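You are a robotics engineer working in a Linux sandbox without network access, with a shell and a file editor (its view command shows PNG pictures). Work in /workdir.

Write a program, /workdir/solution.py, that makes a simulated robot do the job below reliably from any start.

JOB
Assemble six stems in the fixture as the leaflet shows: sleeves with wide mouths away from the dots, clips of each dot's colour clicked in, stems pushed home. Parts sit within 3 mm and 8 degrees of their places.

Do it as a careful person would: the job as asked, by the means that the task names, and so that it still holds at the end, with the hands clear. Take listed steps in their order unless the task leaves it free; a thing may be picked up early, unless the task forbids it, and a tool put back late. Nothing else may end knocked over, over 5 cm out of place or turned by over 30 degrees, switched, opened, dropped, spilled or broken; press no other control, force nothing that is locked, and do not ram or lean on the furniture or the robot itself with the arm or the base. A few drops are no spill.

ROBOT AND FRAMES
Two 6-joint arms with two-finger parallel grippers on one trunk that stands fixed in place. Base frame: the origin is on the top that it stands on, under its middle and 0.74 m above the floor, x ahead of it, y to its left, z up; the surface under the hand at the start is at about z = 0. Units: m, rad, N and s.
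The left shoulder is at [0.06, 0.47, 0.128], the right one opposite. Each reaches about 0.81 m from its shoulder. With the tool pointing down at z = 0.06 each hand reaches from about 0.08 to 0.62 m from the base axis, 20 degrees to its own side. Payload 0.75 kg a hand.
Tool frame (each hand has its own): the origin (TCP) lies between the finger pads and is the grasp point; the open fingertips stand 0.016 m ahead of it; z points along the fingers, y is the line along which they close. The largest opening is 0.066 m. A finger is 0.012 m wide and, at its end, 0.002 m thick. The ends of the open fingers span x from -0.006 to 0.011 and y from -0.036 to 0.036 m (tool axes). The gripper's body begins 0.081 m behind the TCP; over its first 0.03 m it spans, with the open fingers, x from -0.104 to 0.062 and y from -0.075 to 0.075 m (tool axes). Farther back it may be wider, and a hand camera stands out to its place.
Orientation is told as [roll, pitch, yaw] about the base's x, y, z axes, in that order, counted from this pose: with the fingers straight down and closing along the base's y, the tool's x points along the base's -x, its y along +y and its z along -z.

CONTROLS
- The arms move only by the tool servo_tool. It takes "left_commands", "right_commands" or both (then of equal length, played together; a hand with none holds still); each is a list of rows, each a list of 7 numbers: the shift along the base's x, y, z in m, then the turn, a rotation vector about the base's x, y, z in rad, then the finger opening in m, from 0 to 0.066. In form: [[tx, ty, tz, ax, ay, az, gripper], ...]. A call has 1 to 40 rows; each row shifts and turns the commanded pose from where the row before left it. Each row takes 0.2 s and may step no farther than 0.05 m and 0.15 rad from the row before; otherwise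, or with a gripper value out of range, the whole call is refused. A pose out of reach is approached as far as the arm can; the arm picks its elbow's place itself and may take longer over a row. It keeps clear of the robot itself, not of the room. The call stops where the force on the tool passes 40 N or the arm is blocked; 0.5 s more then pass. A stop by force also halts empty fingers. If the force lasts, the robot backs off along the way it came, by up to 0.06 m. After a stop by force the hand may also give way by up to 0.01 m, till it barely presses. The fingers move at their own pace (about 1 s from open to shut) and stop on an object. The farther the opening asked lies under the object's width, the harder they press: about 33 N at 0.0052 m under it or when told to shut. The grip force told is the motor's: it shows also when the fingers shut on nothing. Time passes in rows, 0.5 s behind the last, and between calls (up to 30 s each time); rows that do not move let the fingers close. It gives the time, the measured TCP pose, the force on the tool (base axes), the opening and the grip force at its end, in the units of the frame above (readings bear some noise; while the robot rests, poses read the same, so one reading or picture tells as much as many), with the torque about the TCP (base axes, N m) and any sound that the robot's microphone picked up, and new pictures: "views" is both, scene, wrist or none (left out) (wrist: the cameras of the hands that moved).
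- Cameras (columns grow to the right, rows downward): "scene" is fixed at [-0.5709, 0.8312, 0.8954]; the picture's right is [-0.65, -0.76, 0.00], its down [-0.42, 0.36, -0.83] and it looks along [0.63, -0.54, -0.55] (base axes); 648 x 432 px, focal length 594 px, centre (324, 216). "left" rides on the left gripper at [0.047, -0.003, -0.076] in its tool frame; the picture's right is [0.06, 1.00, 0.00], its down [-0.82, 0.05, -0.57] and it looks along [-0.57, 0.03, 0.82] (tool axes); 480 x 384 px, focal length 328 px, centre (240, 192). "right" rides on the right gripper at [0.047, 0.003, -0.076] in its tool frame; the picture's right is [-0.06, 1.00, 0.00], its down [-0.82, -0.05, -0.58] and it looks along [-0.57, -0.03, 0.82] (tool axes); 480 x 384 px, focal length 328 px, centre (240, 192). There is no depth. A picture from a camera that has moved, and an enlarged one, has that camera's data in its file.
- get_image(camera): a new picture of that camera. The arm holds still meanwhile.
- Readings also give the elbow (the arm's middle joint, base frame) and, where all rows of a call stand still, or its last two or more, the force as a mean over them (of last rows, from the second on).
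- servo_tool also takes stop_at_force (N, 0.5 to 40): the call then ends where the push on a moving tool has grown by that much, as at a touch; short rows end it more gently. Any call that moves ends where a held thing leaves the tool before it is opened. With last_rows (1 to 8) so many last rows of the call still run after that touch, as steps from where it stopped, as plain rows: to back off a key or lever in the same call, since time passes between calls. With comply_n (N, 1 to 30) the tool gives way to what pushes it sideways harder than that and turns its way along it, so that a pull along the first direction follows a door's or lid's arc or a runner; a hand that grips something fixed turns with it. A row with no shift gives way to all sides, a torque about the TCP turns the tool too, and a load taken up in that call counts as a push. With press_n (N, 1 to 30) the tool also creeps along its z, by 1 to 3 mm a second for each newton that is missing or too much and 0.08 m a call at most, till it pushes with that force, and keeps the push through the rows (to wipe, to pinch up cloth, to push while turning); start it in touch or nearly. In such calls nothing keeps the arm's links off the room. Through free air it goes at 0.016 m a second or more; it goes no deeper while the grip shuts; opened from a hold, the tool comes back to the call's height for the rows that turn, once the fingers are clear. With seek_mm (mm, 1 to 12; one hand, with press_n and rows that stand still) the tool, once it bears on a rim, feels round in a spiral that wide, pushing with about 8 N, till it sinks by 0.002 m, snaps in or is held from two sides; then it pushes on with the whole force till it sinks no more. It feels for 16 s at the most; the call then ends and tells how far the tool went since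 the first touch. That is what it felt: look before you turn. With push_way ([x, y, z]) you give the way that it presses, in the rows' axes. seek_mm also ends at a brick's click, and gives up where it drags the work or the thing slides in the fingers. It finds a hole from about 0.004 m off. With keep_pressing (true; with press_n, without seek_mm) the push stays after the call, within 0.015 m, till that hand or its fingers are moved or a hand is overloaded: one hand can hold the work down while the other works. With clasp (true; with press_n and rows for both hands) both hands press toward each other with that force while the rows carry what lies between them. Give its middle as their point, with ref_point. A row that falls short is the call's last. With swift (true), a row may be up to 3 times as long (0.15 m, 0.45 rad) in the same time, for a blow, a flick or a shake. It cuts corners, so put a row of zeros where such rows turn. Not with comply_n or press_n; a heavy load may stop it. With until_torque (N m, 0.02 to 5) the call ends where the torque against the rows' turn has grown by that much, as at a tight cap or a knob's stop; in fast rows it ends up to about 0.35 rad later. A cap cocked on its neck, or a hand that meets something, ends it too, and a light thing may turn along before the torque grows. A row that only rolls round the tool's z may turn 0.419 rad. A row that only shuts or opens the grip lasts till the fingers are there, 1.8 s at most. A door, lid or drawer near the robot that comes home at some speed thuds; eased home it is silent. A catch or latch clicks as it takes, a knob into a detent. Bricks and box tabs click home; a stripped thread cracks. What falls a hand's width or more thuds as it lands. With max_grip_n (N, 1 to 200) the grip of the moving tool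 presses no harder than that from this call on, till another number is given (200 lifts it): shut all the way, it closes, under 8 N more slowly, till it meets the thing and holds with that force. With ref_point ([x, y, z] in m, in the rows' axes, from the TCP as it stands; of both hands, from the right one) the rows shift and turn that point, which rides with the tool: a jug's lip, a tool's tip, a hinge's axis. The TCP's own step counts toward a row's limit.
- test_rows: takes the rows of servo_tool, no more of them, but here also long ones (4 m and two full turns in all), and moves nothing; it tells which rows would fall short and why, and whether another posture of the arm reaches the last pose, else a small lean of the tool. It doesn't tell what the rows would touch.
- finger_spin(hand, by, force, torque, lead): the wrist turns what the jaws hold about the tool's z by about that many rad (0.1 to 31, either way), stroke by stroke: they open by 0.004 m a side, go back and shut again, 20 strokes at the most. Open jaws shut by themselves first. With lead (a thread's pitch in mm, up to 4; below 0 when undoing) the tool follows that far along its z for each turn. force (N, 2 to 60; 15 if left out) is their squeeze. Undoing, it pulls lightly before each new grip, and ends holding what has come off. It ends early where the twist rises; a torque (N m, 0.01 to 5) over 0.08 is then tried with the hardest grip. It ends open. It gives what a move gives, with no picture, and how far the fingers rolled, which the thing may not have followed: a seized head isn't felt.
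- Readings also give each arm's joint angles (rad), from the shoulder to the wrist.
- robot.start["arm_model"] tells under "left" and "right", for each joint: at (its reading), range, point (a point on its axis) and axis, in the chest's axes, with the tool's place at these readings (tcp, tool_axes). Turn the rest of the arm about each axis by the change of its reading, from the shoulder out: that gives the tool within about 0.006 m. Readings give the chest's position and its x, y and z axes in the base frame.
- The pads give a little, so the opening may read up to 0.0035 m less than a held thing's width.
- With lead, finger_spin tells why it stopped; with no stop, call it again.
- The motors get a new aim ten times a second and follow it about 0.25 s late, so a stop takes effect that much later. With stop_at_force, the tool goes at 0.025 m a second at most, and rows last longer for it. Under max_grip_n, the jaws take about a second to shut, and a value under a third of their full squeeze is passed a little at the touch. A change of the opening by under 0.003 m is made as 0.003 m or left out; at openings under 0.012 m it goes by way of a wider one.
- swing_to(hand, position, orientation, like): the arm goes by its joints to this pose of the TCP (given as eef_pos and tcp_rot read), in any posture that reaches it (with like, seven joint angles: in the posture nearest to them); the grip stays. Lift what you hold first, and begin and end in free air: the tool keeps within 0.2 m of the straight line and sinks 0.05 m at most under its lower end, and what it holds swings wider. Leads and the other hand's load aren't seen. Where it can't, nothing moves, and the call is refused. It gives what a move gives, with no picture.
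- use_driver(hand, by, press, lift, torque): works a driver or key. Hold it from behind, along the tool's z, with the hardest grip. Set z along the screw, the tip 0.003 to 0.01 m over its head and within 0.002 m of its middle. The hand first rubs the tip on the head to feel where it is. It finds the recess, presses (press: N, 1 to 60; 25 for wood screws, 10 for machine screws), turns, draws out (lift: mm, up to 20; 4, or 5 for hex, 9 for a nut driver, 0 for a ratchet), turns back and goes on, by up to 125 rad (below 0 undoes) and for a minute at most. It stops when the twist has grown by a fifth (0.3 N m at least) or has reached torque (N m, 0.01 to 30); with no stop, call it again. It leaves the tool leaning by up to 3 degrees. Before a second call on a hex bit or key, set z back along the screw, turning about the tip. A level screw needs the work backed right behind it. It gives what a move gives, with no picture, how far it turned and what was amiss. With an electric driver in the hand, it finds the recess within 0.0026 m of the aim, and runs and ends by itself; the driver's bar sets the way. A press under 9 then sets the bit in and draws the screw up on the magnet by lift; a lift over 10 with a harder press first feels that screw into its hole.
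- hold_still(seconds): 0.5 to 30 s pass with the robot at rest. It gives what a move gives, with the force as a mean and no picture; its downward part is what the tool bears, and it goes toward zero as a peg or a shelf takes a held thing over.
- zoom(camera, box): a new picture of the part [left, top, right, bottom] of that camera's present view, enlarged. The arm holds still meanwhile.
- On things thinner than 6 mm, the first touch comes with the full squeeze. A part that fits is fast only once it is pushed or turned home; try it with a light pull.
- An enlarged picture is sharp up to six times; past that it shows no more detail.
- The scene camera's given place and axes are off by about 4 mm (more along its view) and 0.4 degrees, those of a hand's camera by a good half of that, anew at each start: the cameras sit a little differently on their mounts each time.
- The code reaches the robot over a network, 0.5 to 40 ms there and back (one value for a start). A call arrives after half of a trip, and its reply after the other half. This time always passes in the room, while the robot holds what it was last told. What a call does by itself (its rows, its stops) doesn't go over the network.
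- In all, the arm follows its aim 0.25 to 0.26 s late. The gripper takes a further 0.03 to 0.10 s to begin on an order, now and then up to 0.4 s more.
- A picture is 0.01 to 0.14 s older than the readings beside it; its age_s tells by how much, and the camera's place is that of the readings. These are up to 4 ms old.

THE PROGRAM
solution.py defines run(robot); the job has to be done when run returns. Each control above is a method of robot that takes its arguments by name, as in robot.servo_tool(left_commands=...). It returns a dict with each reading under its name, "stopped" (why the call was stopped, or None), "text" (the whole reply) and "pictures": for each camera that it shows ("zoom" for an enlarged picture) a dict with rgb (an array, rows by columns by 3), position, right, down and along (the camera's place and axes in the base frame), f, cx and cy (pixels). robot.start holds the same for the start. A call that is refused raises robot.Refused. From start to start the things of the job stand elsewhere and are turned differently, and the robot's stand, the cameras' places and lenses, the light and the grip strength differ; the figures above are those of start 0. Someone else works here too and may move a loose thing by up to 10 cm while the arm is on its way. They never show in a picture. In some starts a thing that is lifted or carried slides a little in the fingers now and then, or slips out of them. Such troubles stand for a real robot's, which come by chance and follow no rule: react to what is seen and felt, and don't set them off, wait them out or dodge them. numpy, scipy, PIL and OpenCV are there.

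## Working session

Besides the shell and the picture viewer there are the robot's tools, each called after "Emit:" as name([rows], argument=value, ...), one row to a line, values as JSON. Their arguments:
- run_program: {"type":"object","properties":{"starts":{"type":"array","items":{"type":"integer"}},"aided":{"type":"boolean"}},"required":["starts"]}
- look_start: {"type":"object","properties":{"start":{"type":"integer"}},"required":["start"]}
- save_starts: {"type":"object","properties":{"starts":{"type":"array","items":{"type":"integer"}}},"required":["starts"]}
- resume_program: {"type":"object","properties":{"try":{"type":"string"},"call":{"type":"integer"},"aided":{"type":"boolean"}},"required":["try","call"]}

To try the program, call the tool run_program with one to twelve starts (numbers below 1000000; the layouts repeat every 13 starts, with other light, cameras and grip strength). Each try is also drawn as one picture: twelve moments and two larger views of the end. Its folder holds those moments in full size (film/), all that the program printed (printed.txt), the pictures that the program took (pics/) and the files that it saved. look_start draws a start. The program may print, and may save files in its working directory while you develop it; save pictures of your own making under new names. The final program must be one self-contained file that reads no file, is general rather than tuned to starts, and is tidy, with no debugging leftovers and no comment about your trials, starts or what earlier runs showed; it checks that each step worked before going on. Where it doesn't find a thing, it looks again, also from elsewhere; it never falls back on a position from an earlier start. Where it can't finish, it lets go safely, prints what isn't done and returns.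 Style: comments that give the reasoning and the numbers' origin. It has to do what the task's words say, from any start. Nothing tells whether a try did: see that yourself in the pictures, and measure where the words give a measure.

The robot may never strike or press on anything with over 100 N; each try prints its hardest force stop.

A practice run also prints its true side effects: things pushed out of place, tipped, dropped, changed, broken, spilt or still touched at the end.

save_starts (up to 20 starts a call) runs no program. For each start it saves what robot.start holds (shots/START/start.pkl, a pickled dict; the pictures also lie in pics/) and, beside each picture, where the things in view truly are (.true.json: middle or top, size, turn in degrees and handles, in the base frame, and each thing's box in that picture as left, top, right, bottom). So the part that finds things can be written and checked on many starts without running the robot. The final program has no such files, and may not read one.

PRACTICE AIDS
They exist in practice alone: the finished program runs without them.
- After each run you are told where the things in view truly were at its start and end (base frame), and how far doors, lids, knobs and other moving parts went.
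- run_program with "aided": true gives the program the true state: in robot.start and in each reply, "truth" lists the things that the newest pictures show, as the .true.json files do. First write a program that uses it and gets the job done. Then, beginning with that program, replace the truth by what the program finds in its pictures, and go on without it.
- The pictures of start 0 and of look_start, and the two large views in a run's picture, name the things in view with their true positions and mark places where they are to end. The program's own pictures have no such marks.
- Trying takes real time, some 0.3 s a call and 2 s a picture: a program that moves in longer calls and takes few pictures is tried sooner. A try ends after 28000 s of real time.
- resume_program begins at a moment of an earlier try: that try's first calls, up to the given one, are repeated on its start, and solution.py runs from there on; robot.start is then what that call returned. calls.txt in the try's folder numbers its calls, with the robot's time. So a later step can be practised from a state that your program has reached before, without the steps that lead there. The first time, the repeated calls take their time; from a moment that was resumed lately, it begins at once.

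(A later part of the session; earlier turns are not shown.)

Emit:
run_program(starts=[312,246,325,338,350,317,318,319,320,321,322,323])

```text
start 312: the program ran to its end; ended at 1286 s after 832 calls; force stops 0; side effects: none; picture: runs/083_start312/film.png
truly, at the start (base frame, m): large grey sleeve middle [0.15, -0.043, 0.013], turned -97.0 degrees; thick orange stem middle [0.12, 0.244, 0.006], turned -117.0 degrees; large grey sleeve middle [0.324, -0.347, 0.013], turned 94.0 degrees; thick orange stem middle [0.29, 0.396, 0.006], turned -93.0 degrees; large grey sleeve middle [0.423, -0.181, 0.013], turned 158.0 degrees; thick orange stem middle [0.339, 0.298, 0.006], turned -86.0 degrees; large grey sleeve middle [0.091, -0.27, 0.013], turned 151.0 degrees; thick orange stem middle [0.387, 0.274, 0.006], turned -94.0 degrees; large grey sleeve middle [0.515, -0.309, 0.013], turned -99.0 degrees; thick orange stem middle [0.432, 0.308, 0.006], turned -90.0 degrees; large grey sleeve middle [0.434, -0.407, 0.013], turned -80.0 degrees; thick orange stem middle [0.557, 0.338, 0.006], turned 38.0 degrees; red clip middle [0.255, -0.164, 0.02], turned -93.0 degrees; blue clip middle [0.251, -0.24, 0.02], turned -93.0 degrees; green clip middle [0.247, -0.316, 0.02], turned -93.0 degrees; blue clip middle [0.249, -0.278, 0.02], turned -93.0 degrees
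truly, at the end (base frame, m): large grey sleeve middle [0.245, 0.001, 0.043], turned -90.0 degrees; thick orange stem middle [0.486, -0.031, 0.04], turned -90.0 degrees; large grey sleeve middle [0.437, 0.001, 0.043], turned -90.0 degrees; thick orange stem middle [0.437, -0.031, 0.04], turned -90.0 degrees; large grey sleeve middle [0.293, 0.001, 0.043], turned -90.0 degrees; thick orange stem middle [0.294, -0.031, 0.04], turned -90.0 degrees; large grey sleeve middle [0.486, 0.001, 0.043], turned -90.0 degrees; thick orange stem middle [0.244, -0.031, 0.04], turned -90.0 degrees; large grey sleeve middle [0.39, 0.001, 0.043], turned -90.0 degrees; thick orange stem middle [0.342, -0.031, 0.04], turned -90.0 degrees; large grey sleeve middle [0.342, 0.001, 0.043], turned -90.0 degrees; thick orange stem middle [0.39, -0.031, 0.04], turned -90.0 degrees; red clip middle [0.245, -0.002, 0.055], turned -89.0 degrees; blue clip middle [0.293, -0.002, 0.055], turned -91.0 degrees; red clip middle [0.486, -0.002, 0.055], turned -92.0 degrees; clip board middle [0.25, -0.259, 0.008], turned -93.0 degrees
Bay 6: the sleeve has turned in the fingers.
All six stems are assembled.

start 246: the program ran to its end; ended at 1287 s after 869 calls; force stops 0; side effects: none; picture: runs/083_start246/film.png
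truly, at the start (base frame, m): large grey sleeve middle [0.16, 0.09, 0.013], turned 22.0 degrees; thick orange stem middle [0.232, 0.296, 0.006], turned -92.0 degrees; large grey sleeve middle [0.21, -0.442, 0.013], turned -69.0 degrees; thick orange stem middle [0.286, 0.333, 0.006], turned -87.0 degrees; large grey sleeve middle [0.442, -0.167, 0.013], turned 39.0 degrees; thick orange stem middle [0.131, 0.272, 0.006], turned -109.0 degrees; large grey sleeve middle [0.382, -0.389, 0.013], turned 80.0 degrees; thick orange stem middle [0.342, 0.347, 0.006], turned -94.0 degrees; large grey sleeve middle [0.515, -0.35, 0.013], turned 2.0 degrees; thick orange stem middle [0.419, 0.236, 0.006], turned -90.0 degrees; large grey sleeve middle [0.479, -0.439, 0.013], turned -148.0 degrees; thick orange stem middle [0.55, 0.423, 0.006], turned -7.0 degrees; cordless inspection lamp middle [0.101, 0.739, 0.238], turned -145.0 degrees; cordless inspection lamp switch middle [0.104, 0.654, 0.032], slid to -0.0 (shut 0.0, open 0.002); clip board middle [0.146, -0.231, 0.008], turned -73.0 degrees
truly, at the end (base frame, m): large grey sleeve middle [0.245, 0.001, 0.043], turned -90.0 degrees; thick orange stem middle [0.246, -0.031, 0.04], turned -90.0 degrees; large grey sleeve middle [0.485, 0.001, 0.043], turned -90.0 degrees; thick orange stem middle [0.293, -0.031, 0.04], turned -90.0 degrees; large grey sleeve middle [0.293, 0.001, 0.043], turned -90.0 degrees; thick orange stem middle [0.485, -0.032, 0.04], turned -90.0 degrees; large grey sleeve middle [0.437, 0.001, 0.043], turned -90.0 degrees; thick orange stem middle [0.437, -0.031, 0.04], turned -90.0 degrees; large grey sleeve middle [0.342, 0.001, 0.043], turned -90.0 degrees; thick orange stem middle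 [0.389, -0.031, 0.04], turned -90.0 degrees; large grey sleeve middle [0.389, 0.001, 0.043], turned -90.0 degrees; thick orange stem middle [0.342, -0.031, 0.04], turned -90.0 degrees; red clip middle [0.245, -0.002, 0.055], turned -91.0 degrees; blue clip middle [0.293, -0.002, 0.055], turned -91.0 degrees; red clip middle [0.485, -0.002, 0.055], turned -92.0 degrees; clip board middle [0.145, -0.232, 0.008], turned -73.0 degrees
truly, parts that move: cordless inspection lamp switch slides from 0 (shut) to 2 (open) mm: -0 at the start, -0 to -0 on the way, -0 at the end
Bay 1: the sleeve has turned in the fingers.
Bay 6: the sleeve does not sit in its cradle.
All six stems are assembled.

start 325: the program ran to its end; ended at 1195 s after 784 calls; force stops 0; side effects: none; picture: runs/083_start325/film.png
truly, at the start (base frame, m): large grey sleeve middle [0.15, -0.043, 0.013], turned -97.0 degrees; thick orange stem middle [0.12, 0.244, 0.006], turned -117.0 degrees; large grey sleeve middle [0.324, -0.347, 0.013], turned 94.0 degrees; thick orange stem middle [0.29, 0.396, 0.006], turned -93.0 degrees; large grey sleeve middle [0.423, -0.181, 0.013], turned 158.0 degrees; thick orange stem middle [0.339, 0.298, 0.006], turned -86.0 degrees; large grey sleeve middle [0.09, -0.271, 0.013], turned 151.0 degrees; thick orange stem middle [0.388, 0.274, 0.006], turned -94.0 degrees; large grey sleeve middle [0.515, -0.309, 0.013], turned -99.0 degrees; thick orange stem middle [0.432, 0.308, 0.006], turned -90.0 degrees; large grey sleeve middle [0.434, -0.407, 0.013], turned -80.0 degrees; thick orange stem middle [0.557, 0.338, 0.006], turned 38.0 degrees; red clip middle [0.255, -0.164, 0.02], turned -93.0 degrees; cordless inspection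 lamp middle [0.101, 0.739, 0.238], turned -145.0 degrees; clip board middle [0.25, -0.259, 0.008], turned -93.0 degrees
truly, at the end (base frame, m): large grey sleeve middle [0.246, 0.001, 0.043], turned -90.0 degrees; thick orange stem middle [0.485, -0.032, 0.04], turned -90.0 degrees; large grey sleeve middle [0.39, 0.001, 0.043], turned -90.0 degrees; thick orange stem middle [0.437, -0.031, 0.04], turned -90.0 degrees; large grey sleeve middle [0.437, 0.001, 0.043], turned -90.0 degrees; thick orange stem middle [0.294, -0.031, 0.04], turned -90.0 degrees; large grey sleeve middle [0.485, 0.001, 0.043], turned -90.0 degrees; thick orange stem middle [0.245, -0.031, 0.04], turned -90.0 degrees; large grey sleeve middle [0.294, 0.001, 0.043], turned -90.0 degrees; thick orange stem middle [0.342, -0.031, 0.04], turned -90.0 degrees; large grey sleeve middle [0.341, 0.001, 0.043], turned -90.0 degrees; thick orange stem middle [0.389, -0.031, 0.04], turned -90.0 degrees; red clip middle [0.246, -0.002, 0.055], turned -91.0 degrees; blue clip middle [0.39, -0.002, 0.055], turned -90.0 degrees; green clip middle [0.341, -0.002, 0.055], turned -90.0 degrees; blue clip middle [0.294, -0.002, 0.055], turned -89.0 degrees
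All six stems are assembled.

start 338: the program ran to its end; ended at 1215 s after 795 calls; force stops 0; side effects: none; picture: runs/083_start338/film.png
truly, at the start (base frame, m): large grey sleeve middle [0.15, -0.043, 0.013], turned -97.0 degrees; thick orange stem middle [0.12, 0.244, 0.006], turned -117.0 degrees; large grey sleeve middle [0.324, -0.347, 0.013], turned 94.0 degrees; thick orange stem middle [0.29, 0.396, 0.006], turned -93.0 degrees; large grey sleeve middle [0.423, -0.181, 0.013], turned 158.0 degrees; thick orange stem middle [0.339, 0.298, 0.006], turned -86.0 degrees; large grey sleeve middle [0.091, -0.27, 0.013], turned 151.0 degrees; thick orange stem middle [0.387, 0.274, 0.006], turned -94.0 degrees; large grey sleeve middle [0.515, -0.309, 0.013], turned -99.0 degrees; thick orange stem middle [0.432, 0.308, 0.006], turned -90.0 degrees; large grey sleeve middle [0.434, -0.407, 0.013], turned -80.0 degrees; thick orange stem middle [0.557, 0.338, 0.006], turned 38.0 degrees; clip board middle [0.25, -0.259, 0.008], turned -93.0 degrees; cordless inspection lamp middle [0.1, 0.739, 0.238], turned -145.0 degrees
truly, at the end (base frame, m): large grey sleeve middle [0.246, 0.001, 0.043], turned -90.0 degrees; thick orange stem middle [0.486, -0.031, 0.04], turned -90.0 degrees; large grey sleeve middle [0.39, 0.001, 0.043], turned -90.0 degrees; thick orange stem middle [0.437, -0.031, 0.04], turned -90.0 degrees; large grey sleeve middle [0.438, 0.001, 0.043], turned -90.0 degrees; thick orange stem middle [0.39, -0.031, 0.04], turned -90.0 degrees; large grey sleeve middle [0.485, 0.001, 0.043], turned -90.0 degrees; thick orange stem middle [0.341, -0.031, 0.04], turned -90.0 degrees; large grey sleeve middle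 [0.294, 0.001, 0.043], turned -90.0 degrees; thick orange stem middle [0.294, -0.031, 0.04], turned -90.0 degrees; large grey sleeve middle [0.341, 0.001, 0.043], turned -90.0 degrees; thick orange stem middle [0.245, -0.031, 0.04], turned -90.0 degrees; red clip middle [0.246, -0.002, 0.055], turned -90.0 degrees; blue clip middle [0.294, -0.002, 0.055], turned -91.0 degrees; red clip middle [0.485, -0.002, 0.055], turned -90.0 degrees; clip board middle [0.25, -0.259, 0.008], turned -93.0 degrees
Bay 5: the sleeve does not sit in its cradle.
All six stems are assembled.

start 350: the program ran to its end; ended at 1218 s after 821 calls; force stops 0; side effects: none; picture: runs/083_start350/film.png
truly, at the start (base frame, m): large grey sleeve middle [0.16, 0.09, 0.013], turned 22.0 degrees; thick orange stem middle [0.232, 0.296, 0.006], turned -92.0 degrees; large grey sleeve middle [0.21, -0.442, 0.013], turned -69.0 degrees; thick orange stem middle [0.286, 0.333, 0.006], turned -87.0 degrees; large grey sleeve middle [0.442, -0.167, 0.013], turned 39.0 degrees; thick orange stem middle [0.131, 0.272, 0.006], turned -109.0 degrees; large grey sleeve middle [0.382, -0.389, 0.013], turned 80.0 degrees; thick orange stem middle [0.342, 0.347, 0.006], turned -94.0 degrees; large grey sleeve middle [0.515, -0.35, 0.013], turned 2.0 degrees; thick orange stem middle [0.419, 0.236, 0.006], turned -90.0 degrees; large grey sleeve middle [0.479, -0.439, 0.013], turned -148.0 degrees; thick orange stem middle [0.55, 0.423, 0.006], turned -7.0 degrees; cordless inspection lamp middle [0.101, 0.739, 0.238], turned -145.0 degrees; clip board middle [0.146, -0.231, 0.008], turned -73.0 degrees
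truly, at the end (base frame, m): large grey sleeve middle [0.245, 0.001, 0.043], turned -90.0 degrees; thick orange stem middle [0.245, -0.031, 0.04], turned -90.0 degrees; large grey sleeve middle [0.486, 0.001, 0.043], turned -90.0 degrees; thick orange stem middle [0.293, -0.031, 0.04], turned -90.0 degrees; large grey sleeve middle [0.294, 0.001, 0.043], turned -90.0 degrees; thick orange stem middle [0.486, -0.032, 0.04], turned -90.0 degrees; large grey sleeve middle [0.437, 0.001, 0.043], turned -90.0 degrees; thick orange stem middle [0.439, -0.032, 0.04], turned -90.0 degrees; large grey sleeve middle [0.39, 0.001, 0.043], turned -90.0 degrees; thick orange stem middle [0.341, -0.031, 0.04], turned -90.0 degrees; large grey sleeve middle [0.342, 0.001, 0.043], turned -90.0 degrees; thick orange stem middle [0.39, -0.031, 0.04], turned -90.0 degrees; red clip middle [0.245, -0.002, 0.055], turned -90.0 degrees; blue clip middle [0.294, -0.002, 0.055], turned -91.0 degrees; red clip middle [0.486, -0.002, 0.055], turned -91.0 degrees; clip board middle [0.146, -0.231, 0.008], turned -73.0 degrees
Bay 3: the right arm did not get there.
All six stems are assembled.

start 317: the program ran to its end; ended at 1131 s after 786 calls; force stops 0; side effects: none; picture: runs/083_start317/film.png
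truly, at the start (base frame, m): large grey sleeve middle [0.366, -0.23, 0.013], turned -104.0 degrees; thick orange stem middle [0.153, 0.221, 0.006], turned -61.0 degrees; large grey sleeve middle [0.311, -0.489, 0.013], turned 24.0 degrees; thick orange stem middle [0.271, 0.249, 0.006], turned -100.0 degrees; large grey sleeve middle [0.263, -0.361, 0.013], turned 73.0 degrees; thick orange stem middle [0.551, 0.349, 0.006], turned 43.0 degrees; large grey sleeve middle [0.333, -0.357, 0.013], turned -93.0 degrees; thick orange stem middle [0.335, 0.223, 0.006], turned -96.0 degrees; large grey sleeve middle [0.458, -0.407, 0.013], turned 95.0 degrees; thick orange stem middle [0.391, 0.304, 0.006], turned -87.0 degrees; large grey sleeve middle [0.498, -0.278, 0.013], turned 176.0 degrees; thick orange stem middle [0.43, 0.306, 0.006], turned -90.0 degrees; red clip middle [0.187, -0.164, 0.02], turned -100.0 degrees; leaflet middle [0.579, -0.013, 0.133], turned -87.0 degrees; clip board middle [0.17, -0.258, 0.008], turned -100.0 degrees
truly, at the end (base frame, m): large grey sleeve middle [0.435, 0.001, 0.043], turned -90.0 degrees; thick orange stem middle [0.435, -0.031, 0.04], turned -90.0 degrees; large grey sleeve middle [0.244, 0.001, 0.043], turned -90.0 degrees; thick orange stem middle [0.195, -0.031, 0.04], turned -90.0 degrees; large grey sleeve middle [0.292, 0.001, 0.043], turned -90.0 degrees; thick orange stem middle [0.243, -0.031, 0.04], turned -90.0 degrees; large grey sleeve middle [0.339, 0.001, 0.043], turned -90.0 degrees; thick orange stem middle [0.387, -0.031, 0.04], turned -90.0 degrees; large grey sleeve middle [0.388, 0.001, 0.043], turned -90.0 degrees; thick orange stem middle [0.34, -0.031, 0.04], turned -90.0 degrees; large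 grey sleeve middle [0.195, 0.001, 0.043], turned -90.0 degrees; thick orange stem middle [0.291, -0.031, 0.04], turned -90.0 degrees; red clip middle [0.195, -0.002, 0.055], turned -90.0 degrees; blue clip middle [0.339, -0.002, 0.055], turned -91.0 degrees; green clip middle [0.388, -0.002, 0.055], turned -91.0 degrees; blue clip middle [0.244, -0.002, 0.055], turned -89.0 degrees
All six stems are assembled.

start 318: the program ran to its end; ended at 1259 s after 832 calls; force stops 0; side effects: none; picture: runs/083_start318/film.png
truly, at the start (base frame, m): large grey sleeve middle [0.097, -0.259, 0.013], turned -104.0 degrees; thick orange stem middle [0.121, 0.318, 0.006], turned -147.0 degrees; large grey sleeve middle [0.241, -0.484, 0.013], turned 41.0 degrees; thick orange stem middle [0.143, 0.177, 0.006], turned 8.0 degrees; large grey sleeve middle [0.084, -0.012, 0.013], turned -95.0 degrees; thick orange stem middle [0.29, 0.297, 0.006], turned -91.0 degrees; large grey sleeve middle [0.327, -0.377, 0.013], turned 5.0 degrees; thick orange stem middle [0.34, 0.246, 0.006], turned -83.0 degrees; large grey sleeve middle [0.6, -0.349, 0.013], turned 52.0 degrees; thick orange stem middle [0.385, 0.297, 0.006], turned -89.0 degrees; large grey sleeve middle [0.419, -0.268, 0.013], turned 85.0 degrees; thick orange stem middle [0.453, 0.243, 0.006], turned -90.0 degrees; clip board middle [0.215, -0.249, 0.008], turned -88.0 degrees
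truly, at the end (base frame, m): thick orange stem middle [0.436, -0.031, 0.04], turned -90.0 degrees; large grey sleeve middle [0.291, 0.001, 0.043], turned -90.0 degrees; thick orange stem middle [0.386, -0.032, 0.04], turned -90.0 degrees; large grey sleeve middle [0.195, 0.001, 0.043], turned -90.0 degrees; thick orange stem middle [0.196, -0.031, 0.04], turned -90.0 degrees; thick orange stem middle [0.291, -0.031, 0.04], turned -90.0 degrees; large grey sleeve middle [0.243, 0.001, 0.043], turned -90.0 degrees; thick orange stem middle [0.339, -0.031, 0.04], turned -90.0 degrees; large grey sleeve middle [0.34, 0.001, 0.043], turned -90.0 degrees; thick orange stem middle [0.244, -0.031, 0.04], turned -90.0 degrees; red clip middle [0.195, -0.002, 0.055], turned -90.0 degrees; blue clip middle [0.243, -0.002, 0.055], turned -90.0 degrees; red clip middle [0.435, -0.002, 0.055], turned -91.0 degrees; clip board middle [0.215, -0.249, 0.008], turned -88.0 degrees
All six stems are assembled.

start 319: the program ran to its end; ended at 1050 s after 625 calls; force stops 0; side effects: none; picture: runs/083_start319/film.png
truly, at the start (base frame, m): large grey sleeve middle [0.34, -0.191, 0.013], turned -87.0 degrees; thick orange stem middle [0.214, 0.333, 0.006], turned -96.0 degrees; large grey sleeve middle [0.303, -0.414, 0.013], turned 54.0 degrees; thick orange stem middle [0.147, 0.191, 0.006], turned -98.0 degrees; large grey sleeve middle [0.426, -0.428, 0.013], turned 1.0 degrees; thick orange stem middle [0.292, 0.357, 0.006], turned -86.0 degrees; large grey sleeve middle [-0.004, -0.236, 0.013], turned 74.0 degrees; thick orange stem middle [0.34, 0.399, 0.006], turned -94.0 degrees; large grey sleeve middle [0.432, -0.166, 0.013],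 turned -64.0 degrees; thick orange stem middle [0.385, 0.297, 0.006], turned -89.0 degrees; large grey sleeve middle [0.473, -0.281, 0.013], turned -168.0 degrees; thick orange stem middle [0.489, 0.413, 0.006], turned -91.0 degrees; clip board middle [0.2, -0.3, 0.008], turned -96.0 degrees; cordless inspection lamp middle [0.051, 0.739, 0.238], turned -145.0 degrees
truly, at the end (base frame, m): large grey sleeve middle [0.388, 0.002, 0.043], turned -90.0 degrees; thick orange stem middle [0.214, 0.333, 0.006], turned -96.0 degrees; large grey sleeve middle [0.291, 0.002, 0.043], turned -90.0 degrees; thick orange stem middle [0.195, -0.031, 0.04], turned -90.0 degrees; large grey sleeve middle [0.244, 0.002, 0.043], turned -90.0 degrees; thick orange stem middle [0.292, 0.357, 0.006], turned -86.0 degrees; large grey sleeve middle [0.435, 0.002, 0.043], turned -90.0 degrees; thick orange stem middle [0.34, 0.399, 0.006], turned -94.0 degrees; large grey sleeve middle [0.196, 0.001, 0.043], turned -90.0 degrees; thick orange stem middle [0.385, 0.297, 0.006], turned -89.0 degrees; large grey sleeve middle [0.339, 0.002, 0.043], turned -90.0 degrees; thick orange stem middle [0.489, 0.413, 0.006], turned -91.0 degrees; green clip middle [0.291, -0.002, 0.064], turned 90.0 degrees; blue clip middle [0.244, -0.001, 0.055], turned -89.0 degrees; green clip middle [0.291, -0.001, 0.056], turned 89.0 degrees; red clip middle [0.196, -0.002, 0.055], turned -91.0 degrees
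Bay 3: the clip has not clicked in.
Bay 3: the left arm can't reach.
Bay 3: the clip has not clicked in.
Bay 3: the clip has not clicked in.
Bay 3: the fingers did not close on the green clip.
Bay 3: the fingers did not close on the green clip.
Bay 3: the fingers did not close on the green clip.
Bay 3: the clip has not clicked in.
Bay 3: the fingers did not close on the green clip.
Bay 3: the fingers did not close on the green clip.
Bay 3: the clip has not clicked in.
Bay 3: the clip has not clicked in.
Giving up: bay 3 can't be finished.
Not done: bay 1 (last check), bay 2 (stem, last check), bay 3 (clip, stem, last check), bay 4 (clip, stem, last check), bay 5 (clip, stem, last check), bay 6 (clip, stem, last check).

start 320: the program ran to its end; ended at 1209 s after 781 calls; force stops 0; side effects: none; picture: runs/083_start320/film.png
truly, at the start (base frame, m): large grey sleeve middle [0.124, -0.052, 0.013], turned -92.0 degrees; thick orange stem middle [0.063, 0.259, 0.006], turned 161.0 degrees; large grey sleeve middle [0.513, -0.407, 0.013], turned 169.0 degrees; thick orange stem middle [0.483, 0.341, 0.006], turned 94.0 degrees; large grey sleeve middle [0.233, -0.137, 0.013], turned 1.0 degrees; thick orange stem middle [0.258, 0.307, 0.006], turned 86.0 degrees; large grey sleeve middle [0.412, -0.296, 0.013], turned -10.0 degrees; thick orange stem middle [0.352, 0.381, 0.006], turned -80.0 degrees; large grey sleeve middle [0.365, -0.172, 0.013], turned 132.0 degrees; thick orange stem middle [0.242, 0.121, 0.006], turned -167.0 degrees; large grey sleeve middle [-0.014, -0.213, 0.013], turned -111.0 degrees; thick orange stem middle [0.421, 0.289, 0.006], turned -90.0 degrees; clip board middle [0.211, -0.293, 0.008], turned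 -87.0 degrees; cordless inspection lamp middle [0.05, 0.739, 0.238], turned -145.0 degrees; cordless inspection lamp switch middle [0.053, 0.654, 0.032], slid to -0.0 (shut 0.0, open 0.002)
truly, at the end (base frame, m): large grey sleeve middle [0.244, 0.001, 0.043], turned -90.0 degrees; thick orange stem middle [0.292, -0.031, 0.04], turned -90.0 degrees; large grey sleeve middle [0.339, 0.001, 0.043], turned -90.0 degrees; thick orange stem middle [0.243, -0.031, 0.04], turned -90.0 degrees; large grey sleeve middle [0.195, 0.001, 0.043], turned -90.0 degrees; thick orange stem middle [0.437, -0.031, 0.04], turned -90.0 degrees; large grey sleeve middle [0.292, 0.001, 0.043], turned -90.0 degrees; thick orange stem middle [0.387, -0.031, 0.04], turned -90.0 degrees; large grey sleeve middle [0.386, 0.001, 0.043], turned -90.0 degrees; thick orange stem middle [0.195, -0.031, 0.04], turned -90.0 degrees; large grey sleeve middle [0.435, 0.001, 0.043], turned -90.0 degrees; thick orange stem middle [0.34, -0.031, 0.04], turned -90.0 degrees; red clip middle [0.435, -0.002, 0.055], turned -91.0 degrees; blue clip middle [0.244, -0.002, 0.055], turned -91.0 degrees; red clip middle [0.195, -0.002, 0.055], turned -90.0 degrees; clip board middle [0.211, -0.293, 0.008], turned -87.0 degrees
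truly, parts that move: cordless inspection lamp switch slides from 0 (shut) to 2 (open) mm: -0 at the start, -0 to -0 on the way, -0 at the end
Bay 3: the right arm did not get there.
All six stems are assembled.

start 321: the program ran to its end; ended at 1209 s after 806 calls; force stops 0; side effects: none; picture: runs/083_start321/film.png
truly, at the start (base frame, m): large grey sleeve middle [0.327, -0.224, 0.013], turned -85.0 degrees; thick orange stem middle [0.268, 0.287, 0.006], turned -93.0 degrees; large grey sleeve middle [0.479, -0.308, 0.013], turned 93.0 degrees; thick orange stem middle [0.078, 0.176, 0.006], turned -110.0 degrees; large grey sleeve middle [0.433, -0.175, 0.013], turned 3.0 degrees; thick orange stem middle [0.338, 0.295, 0.006], turned -75.0 degrees; large grey sleeve middle [0.069, -0.139, 0.013], turned -172.0 degrees; thick orange stem middle [0.287, 0.117, 0.006], turned -169.0 degrees; large grey sleeve middle [0.581, -0.301, 0.013], turned -158.0 degrees; thick orange stem middle [0.457, 0.25, 0.006], turned -83.0 degrees; large grey sleeve middle [0.493, -0.45, 0.013], turned -60.0 degrees; thick orange stem middle [0.564, 0.396, 0.006], turned -67.0 degrees; red clip middle [0.255, -0.173, 0.02], turned -93.0 degrees; red clip middle [0.253, -0.211, 0.02], turned -93.0 degrees; clip board middle [0.25, -0.268, 0.008], turned -93.0 degrees
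truly, at the end (base frame, m): large grey sleeve middle [0.485, 0.001, 0.043], turned -90.0 degrees; thick orange stem middle [0.293, -0.031, 0.04], turned -90.0 degrees; large grey sleeve middle [0.437, 0.001, 0.043], turned -90.0 degrees; thick orange stem middle [0.485, -0.031, 0.04], turned -90.0 degrees; large grey sleeve middle [0.389, 0.001, 0.043], turned -90.0 degrees; thick orange stem middle [0.438, -0.031, 0.04], turned -90.0 degrees; large grey sleeve middle [0.246, 0.001, 0.043], turned -90.0 degrees; thick orange stem middle [0.245, -0.031, 0.04], turned -90.0 degrees; large grey sleeve middle [0.293, 0.001, 0.043], turned -90.0 degrees; thick orange stem middle [0.389, -0.031, 0.04], turned -90.0 degrees; large grey sleeve middle [0.341, 0.001, 0.043], turned -90.0 degrees; thick orange stem middle [0.34, -0.031, 0.04], turned -90.0 degrees; red clip middle [0.246, -0.002, 0.055], turned -89.0 degrees; blue clip middle [0.389, -0.002, 0.055], turned -91.0 degrees; green clip middle [0.341, -0.002, 0.055], turned -93.0 degrees; blue clip middle [0.293, -0.002, 0.055], turned -91.0 degrees
Bay 2: the sleeve does not sit in its cradle.
All six stems are assembled.

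start 322: the program ran to its end; ended at 1210 s after 796 calls; force stops 0; side effects: none; picture: runs/083_start322/film.png
truly, at the start (base frame, m): large grey sleeve middle [0.437, -0.165, 0.013], turned 161.0 degrees; thick orange stem middle [0.165, 0.209, 0.006], turned -171.0 degrees; large grey sleeve middle [0.443, -0.481, 0.013], turned 164.0 degrees; thick orange stem middle [0.18, 0.32, 0.006], turned -170.0 degrees; large grey sleeve middle [0.578, -0.33, 0.013], turned 145.0 degrees; thick orange stem middle [0.352, 0.216, 0.006], turned -88.0 degrees; large grey sleeve middle [0.332, -0.372, 0.013], turned -22.0 degrees; thick orange stem middle [0.61, 0.337, 0.006], turned -61.0 degrees; large grey sleeve middle [0.378, -0.253, 0.013], turned -3.0 degrees; thick orange stem middle [0.425, 0.277, 0.006], turned -79.0 degrees; large grey sleeve middle [0.259, -0.463, 0.013], turned -7.0 degrees; thick orange stem middle [0.491, 0.271, 0.006], turned -87.0 degrees; red clip middle [0.155, -0.206, 0.02], turned -80.0 degrees; red clip middle [0.162, -0.244, 0.02], turned -80.0 degrees; clip board middle [0.171, -0.3, 0.008], turned -80.0 degrees; cordless inspection lamp middle [0.1, 0.739, 0.238], turned -145.0 degrees
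truly, at the end (base frame, m): large grey sleeve middle [0.246, 0.001, 0.043], turned -90.0 degrees; thick orange stem middle [0.486, -0.031, 0.04], turned -90.0 degrees; large grey sleeve middle [0.294, 0.001, 0.043], turned -90.0 degrees; thick orange stem middle [0.245, -0.031, 0.04], turned -90.0 degrees; large grey sleeve middle [0.437, 0.001, 0.043], turned -90.0 degrees; thick orange stem middle [0.436, -0.031, 0.04], turned -90.0 degrees; large grey sleeve middle [0.485, 0.001, 0.043], turned -90.0 degrees; thick orange stem middle [0.39, -0.031, 0.04], turned -90.0 degrees; large grey sleeve middle [0.389, 0.001, 0.043], turned -90.0 degrees; thick orange stem middle [0.293, -0.031, 0.04], turned -90.0 degrees; large grey sleeve middle [0.341, 0.001, 0.043], turned -90.0 degrees; thick orange stem middle [0.341, -0.031, 0.04], turned -90.0 degrees; red clip middle [0.485, -0.002, 0.055], turned -91.0 degrees; blue clip middle [0.294, -0.002, 0.055], turned -91.0 degrees; green clip middle [0.437, -0.002, 0.055], turned -93.0 degrees; blue clip middle [0.389, -0.002, 0.055], turned -90.0 degrees
All six stems are assembled.

start 323: the program ran to its end; ended at 629 s after 363 calls; force stops 0; side effects: none; picture: runs/083_start323/film.png
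truly, at the start (base frame, m): large grey sleeve middle [0.286, -0.317, 0.013], turned -89.0 degrees; thick orange stem middle [0.12, 0.106, 0.006], turned -109.0 degrees; large grey sleeve middle [0.424, -0.494, 0.013], turned 14.0 degrees; thick orange stem middle [0.139, 0.348, 0.006], turned -1.0 degrees; large grey sleeve middle [0.314, -0.17, 0.013], turned 106.0 degrees; thick orange stem middle [0.298, 0.337, 0.006], turned -89.0 degrees; large grey sleeve middle [0.412, -0.265, 0.013], turned -111.0 degrees; thick orange stem middle [0.376, 0.203, 0.006], turned -83.0 degrees; large grey sleeve middle [0.112, -0.124, 0.013], turned -170.0 degrees; thick orange stem middle [0.489, 0.347, 0.006], turned -96.0 degrees; large grey sleeve middle [0.538, -0.355, 0.013], turned -140.0 degrees; thick orange stem middle [0.439, 0.307, 0.006], turned -91.0 degrees; clip board middle [0.202, -0.318, 0.008], turned -89.0 degrees; cordless inspection lamp middle [0.05, 0.739, 0.238], turned -145.0 degrees
truly, at the end (base frame, m): large grey sleeve middle [0.286, -0.317, 0.013], turned -89.0 degrees; thick orange stem middle [0.12, 0.106, 0.006], turned -109.0 degrees; large grey sleeve middle [0.195, -0.164, 0.013], turned -180.0 degrees; thick orange stem middle [0.139, 0.348, 0.006], turned -1.0 degrees; large grey sleeve middle [0.314, -0.17, 0.013], turned 106.0 degrees; thick orange stem middle [0.298, 0.337, 0.006], turned -89.0 degrees; large grey sleeve middle [0.412, -0.265, 0.013], turned -111.0 degrees; thick orange stem middle [0.376, 0.203, 0.006], turned -83.0 degrees; large grey sleeve middle [0.195, 0.001, 0.043], turned -90.0 degrees; thick orange stem middle [0.489, 0.347, 0.006], turned -96.0 degrees; large grey sleeve middle [0.538, -0.355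, 0.013], turned -140.0 degrees; thick orange stem middle [0.439, 0.307, 0.006], turned -91.0 degrees; blue clip middle [0.202, -0.299, 0.02], turned -89.0 degrees; red clip middle [0.201, -0.261, 0.02], turned -89.0 degrees; clip board middle [0.202, -0.318, 0.008], turned -89.0 degrees; cordless inspection lamp middle [0.05, 0.739, 0.238], turned -145.0 degrees
Bay 1: the right arm did not get there.
Bay 1: the right arm did not get there.
Bay 1: the sleeve is caught on the posts.
Bay 1: the sleeve has turned in the fingers.
Bay 1: the sleeve is caught on the posts.
Bay 1: the sleeve is caught on the posts.
Bay 1: the sleeve is caught on the posts.
Bay 1: the sleeve is caught on the posts.
Bay 1: the sleeve is caught on the posts.
Bay 1: the sleeve has turned in the fingers.
Bay 1: the sleeve is caught on the posts.
Bay 1: the sleeve has turned in the fingers.
Giving up: bay 1 can't be finished.
Not done: bay 1 (sleeve, clip, stem, last check), bay 2 (sleeve, clip, stem, last check), bay 3 (sleeve, clip, stem, last check), bay 4 (sleeve, clip, stem, last check), bay 5 (sleeve, clip, stem, last check), bay 6 (sleeve, clip, stem, last check).
```

```bash
cd /workdir; grep "MISHAP\|STEP\|CHOSE\|CHECKPOINT" runs/083_start319/log.txt | head -120
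```

```text
[69 155s] CHECKPOINT sleeve0 69
[69 155s] STEP sleeve 0 real 517s
[69 155s]  CHOSE ('sleeve', '(117.1,-163.1,12.5|0.0,0.0,-63.3)', 'right', 0.0, '(1.6,0.0,-6.0|0.0,0.0,180.0)', 'square')
[93 200s] CHECKPOINT clip0 93
[93 200s] STEP clip 0 real 585s
[93 200s]  CHOSE ('red clip', '(-108.2,-245.3,20.0|0.0,0.0,-96.7)', 'right', 0.1, '(0.0,0.0,-2.0|0.0,0.0,180.0)', 'square')
[124 236s] CHECKPOINT stem0 124
[124 236s] STEP stem 0 real 612s
[124 236s]  CHOSE ('stem', '(-169.9,187.7,5.5|0.0,0.0,-97.3)', 'left', 5.9, '(-29.2,0.0,-3.5|0.0,-6.0,0.0)', 'square')
[176 305s] CHECKPOINT sleeve1 176
[176 305s] STEP sleeve 1 real 666s
[176 305s]  CHOSE ('sleeve', '(112.3,-426.7,12.5|0.0,0.0,1.2)', 'right', 1.2, '(1.6,0.0,-6.0|0.0,0.0,0.0)', 'square')
[200 342s] CHECKPOINT sleeve2 200
[200 342s] STEP sleeve 2 real 703s
[200 342s]  CHOSE ('sleeve', '(-12.3,-414.9,12.5|0.0,0.0,57.0)', 'right', 0.9, '(1.6,0.0,-6.0|0.0,0.0,180.0)', 'square')
[223 380s] CHECKPOINT sleeve3 223
[223 380s] STEP sleeve 3 real 732s
[223 380s]  CHOSE ('sleeve', '(158.7,-280.4,12.5|0.0,0.0,-167.6)', 'right', 0.0, '(0.1,0.0,-5.3|0.0,-8.0,180.0)', 'square')
[248 415s] CHECKPOINT sleeve4 248
[248 415s] STEP sleeve 4 real 762s
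[248 415s]  CHOSE ('sleeve', '(25.2,-187.4,12.5|0.0,0.0,-86.2)', 'right', 0.0, '(-1.4,0.0,-4.6|0.0,16.0,0.0)', 'square')
[272 452s] CHECKPOINT sleeve5 272
[272 452s] STEP sleeve 5 real 798s
[272 452s]  CHOSE ('sleeve', '(-317.7,-237.2,12.5|0.0,0.0,74.7)', 'right', 7.2, '(19.2,-14.5,-2.0|0.0,-42.0,90.0)', 'SHUNT')
[290 486s]  CHOSE ('sleeve', '(-181.2,-221.9,12.5|0.0,0.0,73.5)', 'right', 2.0, '(-2.7,0.0,-4.0|0.0,23.0,0.0)', 'square')
[315 527s] CHECKPOINT clip1 315
[315 527s] STEP clip 1 real 864s
[315 527s]  CHOSE ('blue clip', '(-116.7,-316.6,20.0|0.0,0.0,-95.6)', 'right', 3.3, '(1.4,-0.0,-0.6|0.0,16.0,180.0)', 'square')
[345 568s] CHECKPOINT clip2 345
[345 568s] STEP clip 2 real 890s
[345 568s]  CHOSE ('green clip', '(-124.6,-392.8,20.0|0.0,0.0,-96.6)', 'right', 6.0, '(2.3,-0.0,0.3|0.0,28.0,180.0)', 'SHUNT')
[347 572s]  CHOSE ('green clip', '(-125.0,-395.6,20.0|0.0,0.0,-96.1)', 'right', 8.7, '(3.5,0.0,1.5|0.0,-45.0,0.0)', 'SHUNT')
[365 602s]  CHOSE ('green clip', '(-43.0,-326.0,3.5|0.0,0.0,-98.2)', 'right', 1.7, '(0.0,0.0,-2.0|0.0,0.0,180.0)', 'square')
[402 649s] MISHAP the clip has not clicked in
[403 650s]  CHOSE ('green clip', '(-24.5,-4.9,57.0|-1.5,-5.6,-94.4)', 'left', 0.0, '(0.0,0.0,-2.0|0.0,0.0,0.0)', 'square')
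[427 690s] MISHAP the left arm can't reach
[428 692s]  CHOSE ('green clip', '(-120.8,-354.9,20.0|0.0,0.0,-96.1)', 'right', 2.3, '(2.3,-0.0,0.3|0.0,28.0,180.0)', 'SHUNT')
[447 722s]  CHOSE ('green clip', '(-44.5,-319.6,3.5|0.0,0.0,-97.6)', 'right', 0.8, '(0.7,-0.0,-1.3|0.0,8.0,180.0)', 'square')
[469 749s] MISHAP the clip has not clicked in
[470 751s]  CHOSE ('green clip', '(-24.5,-0.3,57.2|1.0,-7.4,-89.1)', 'left', 0.0, '(0.0,0.0,-2.0|0.0,0.0,0.0)', 'square')
[497 792s] MISHAP the clip has not clicked in
[498 794s]  CHOSE ('green clip', '(-23.7,-2.9,57.1|2.0,-7.7,91.3)', 'right', 1.3, '(0.7,0.0,-1.3|0.0,-8.0,0.0)', 'square')
[501 802s]  CHOSE ('green clip', '(-24.5,1.0,57.2|-3.0,4.1,-87.9)', 'right', 0.3, '(-0.7,0.0,-1.3|0.0,-8.0,180.0)', 'square')
[509 824s] MISHAP the fingers did not close on the green clip
[510 826s]  CHOSE ('green clip', '(-24.5,0.4,57.2|-7.3,6.5,-87.6)', 'left', 0.4, '(0.0,0.0,-2.0|0.0,0.0,180.0)', 'square')
[520 848s] MISHAP the fingers did not close on the green clip
[521 850s]  CHOSE ('green clip', '(-24.0,0.5,57.2|6.7,-3.7,-89.2)', 'left', 0.0, '(0.7,-0.0,-1.3|0.0,8.0,180.0)', 'square')
[530 866s] MISHAP the fingers did not close on the green clip
[531 868s]  CHOSE ('green clip', '(-24.7,-0.5,57.2|5.8,-17.1,-87.7)', 'left', 0.3, '(1.4,0.0,-0.6|0.0,-16.0,0.0)', 'square')
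[554 903s] MISHAP the clip has not clicked in
[555 905s]  CHOSE ('green clip', '(-23.3,-5.9,57.3|-14.1,5.4,92.6)', 'right', 2.7, '(0.0,0.0,-2.0|0.0,0.0,180.0)', 'square')
[565 929s] MISHAP the fingers did not close on the green clip
[566 930s]  CHOSE ('green clip', '(-23.6,-2.0,57.3|-7.0,-6.5,95.3)', 'left', 3.0, '(-0.7,0.0,-1.3|0.0,-8.0,180.0)', 'square')
[576 954s] MISHAP the fingers did not close on the green clip
[577 955s]  CHOSE ('green clip', '(-24.2,-2.6,57.4|0.8,-8.0,89.0)', 'left', 3.1, '(-0.7,0.0,-1.3|0.0,8.0,0.0)', 'square')
[579 961s]  CHOSE ('green clip', '(-25.2,-1.0,57.4|-1.4,-10.9,-90.8)', 'left', 0.3, '(1.4,0.0,-0.6|0.0,-16.0,0.0)', 'square')
[600 1003s] MISHAP the clip has not clicked in
[601 1004s]  CHOSE ('green clip', '(-23.8,-5.6,57.5|1.7,-8.0,92.9)', 'right', 3.2, '(0.7,-0.0,-1.3|0.0,8.0,180.0)', 'square')
[624 1046s] MISHAP the clip has not clicked in
[624 1046s] MISHAP bay 3 can't be finished
```

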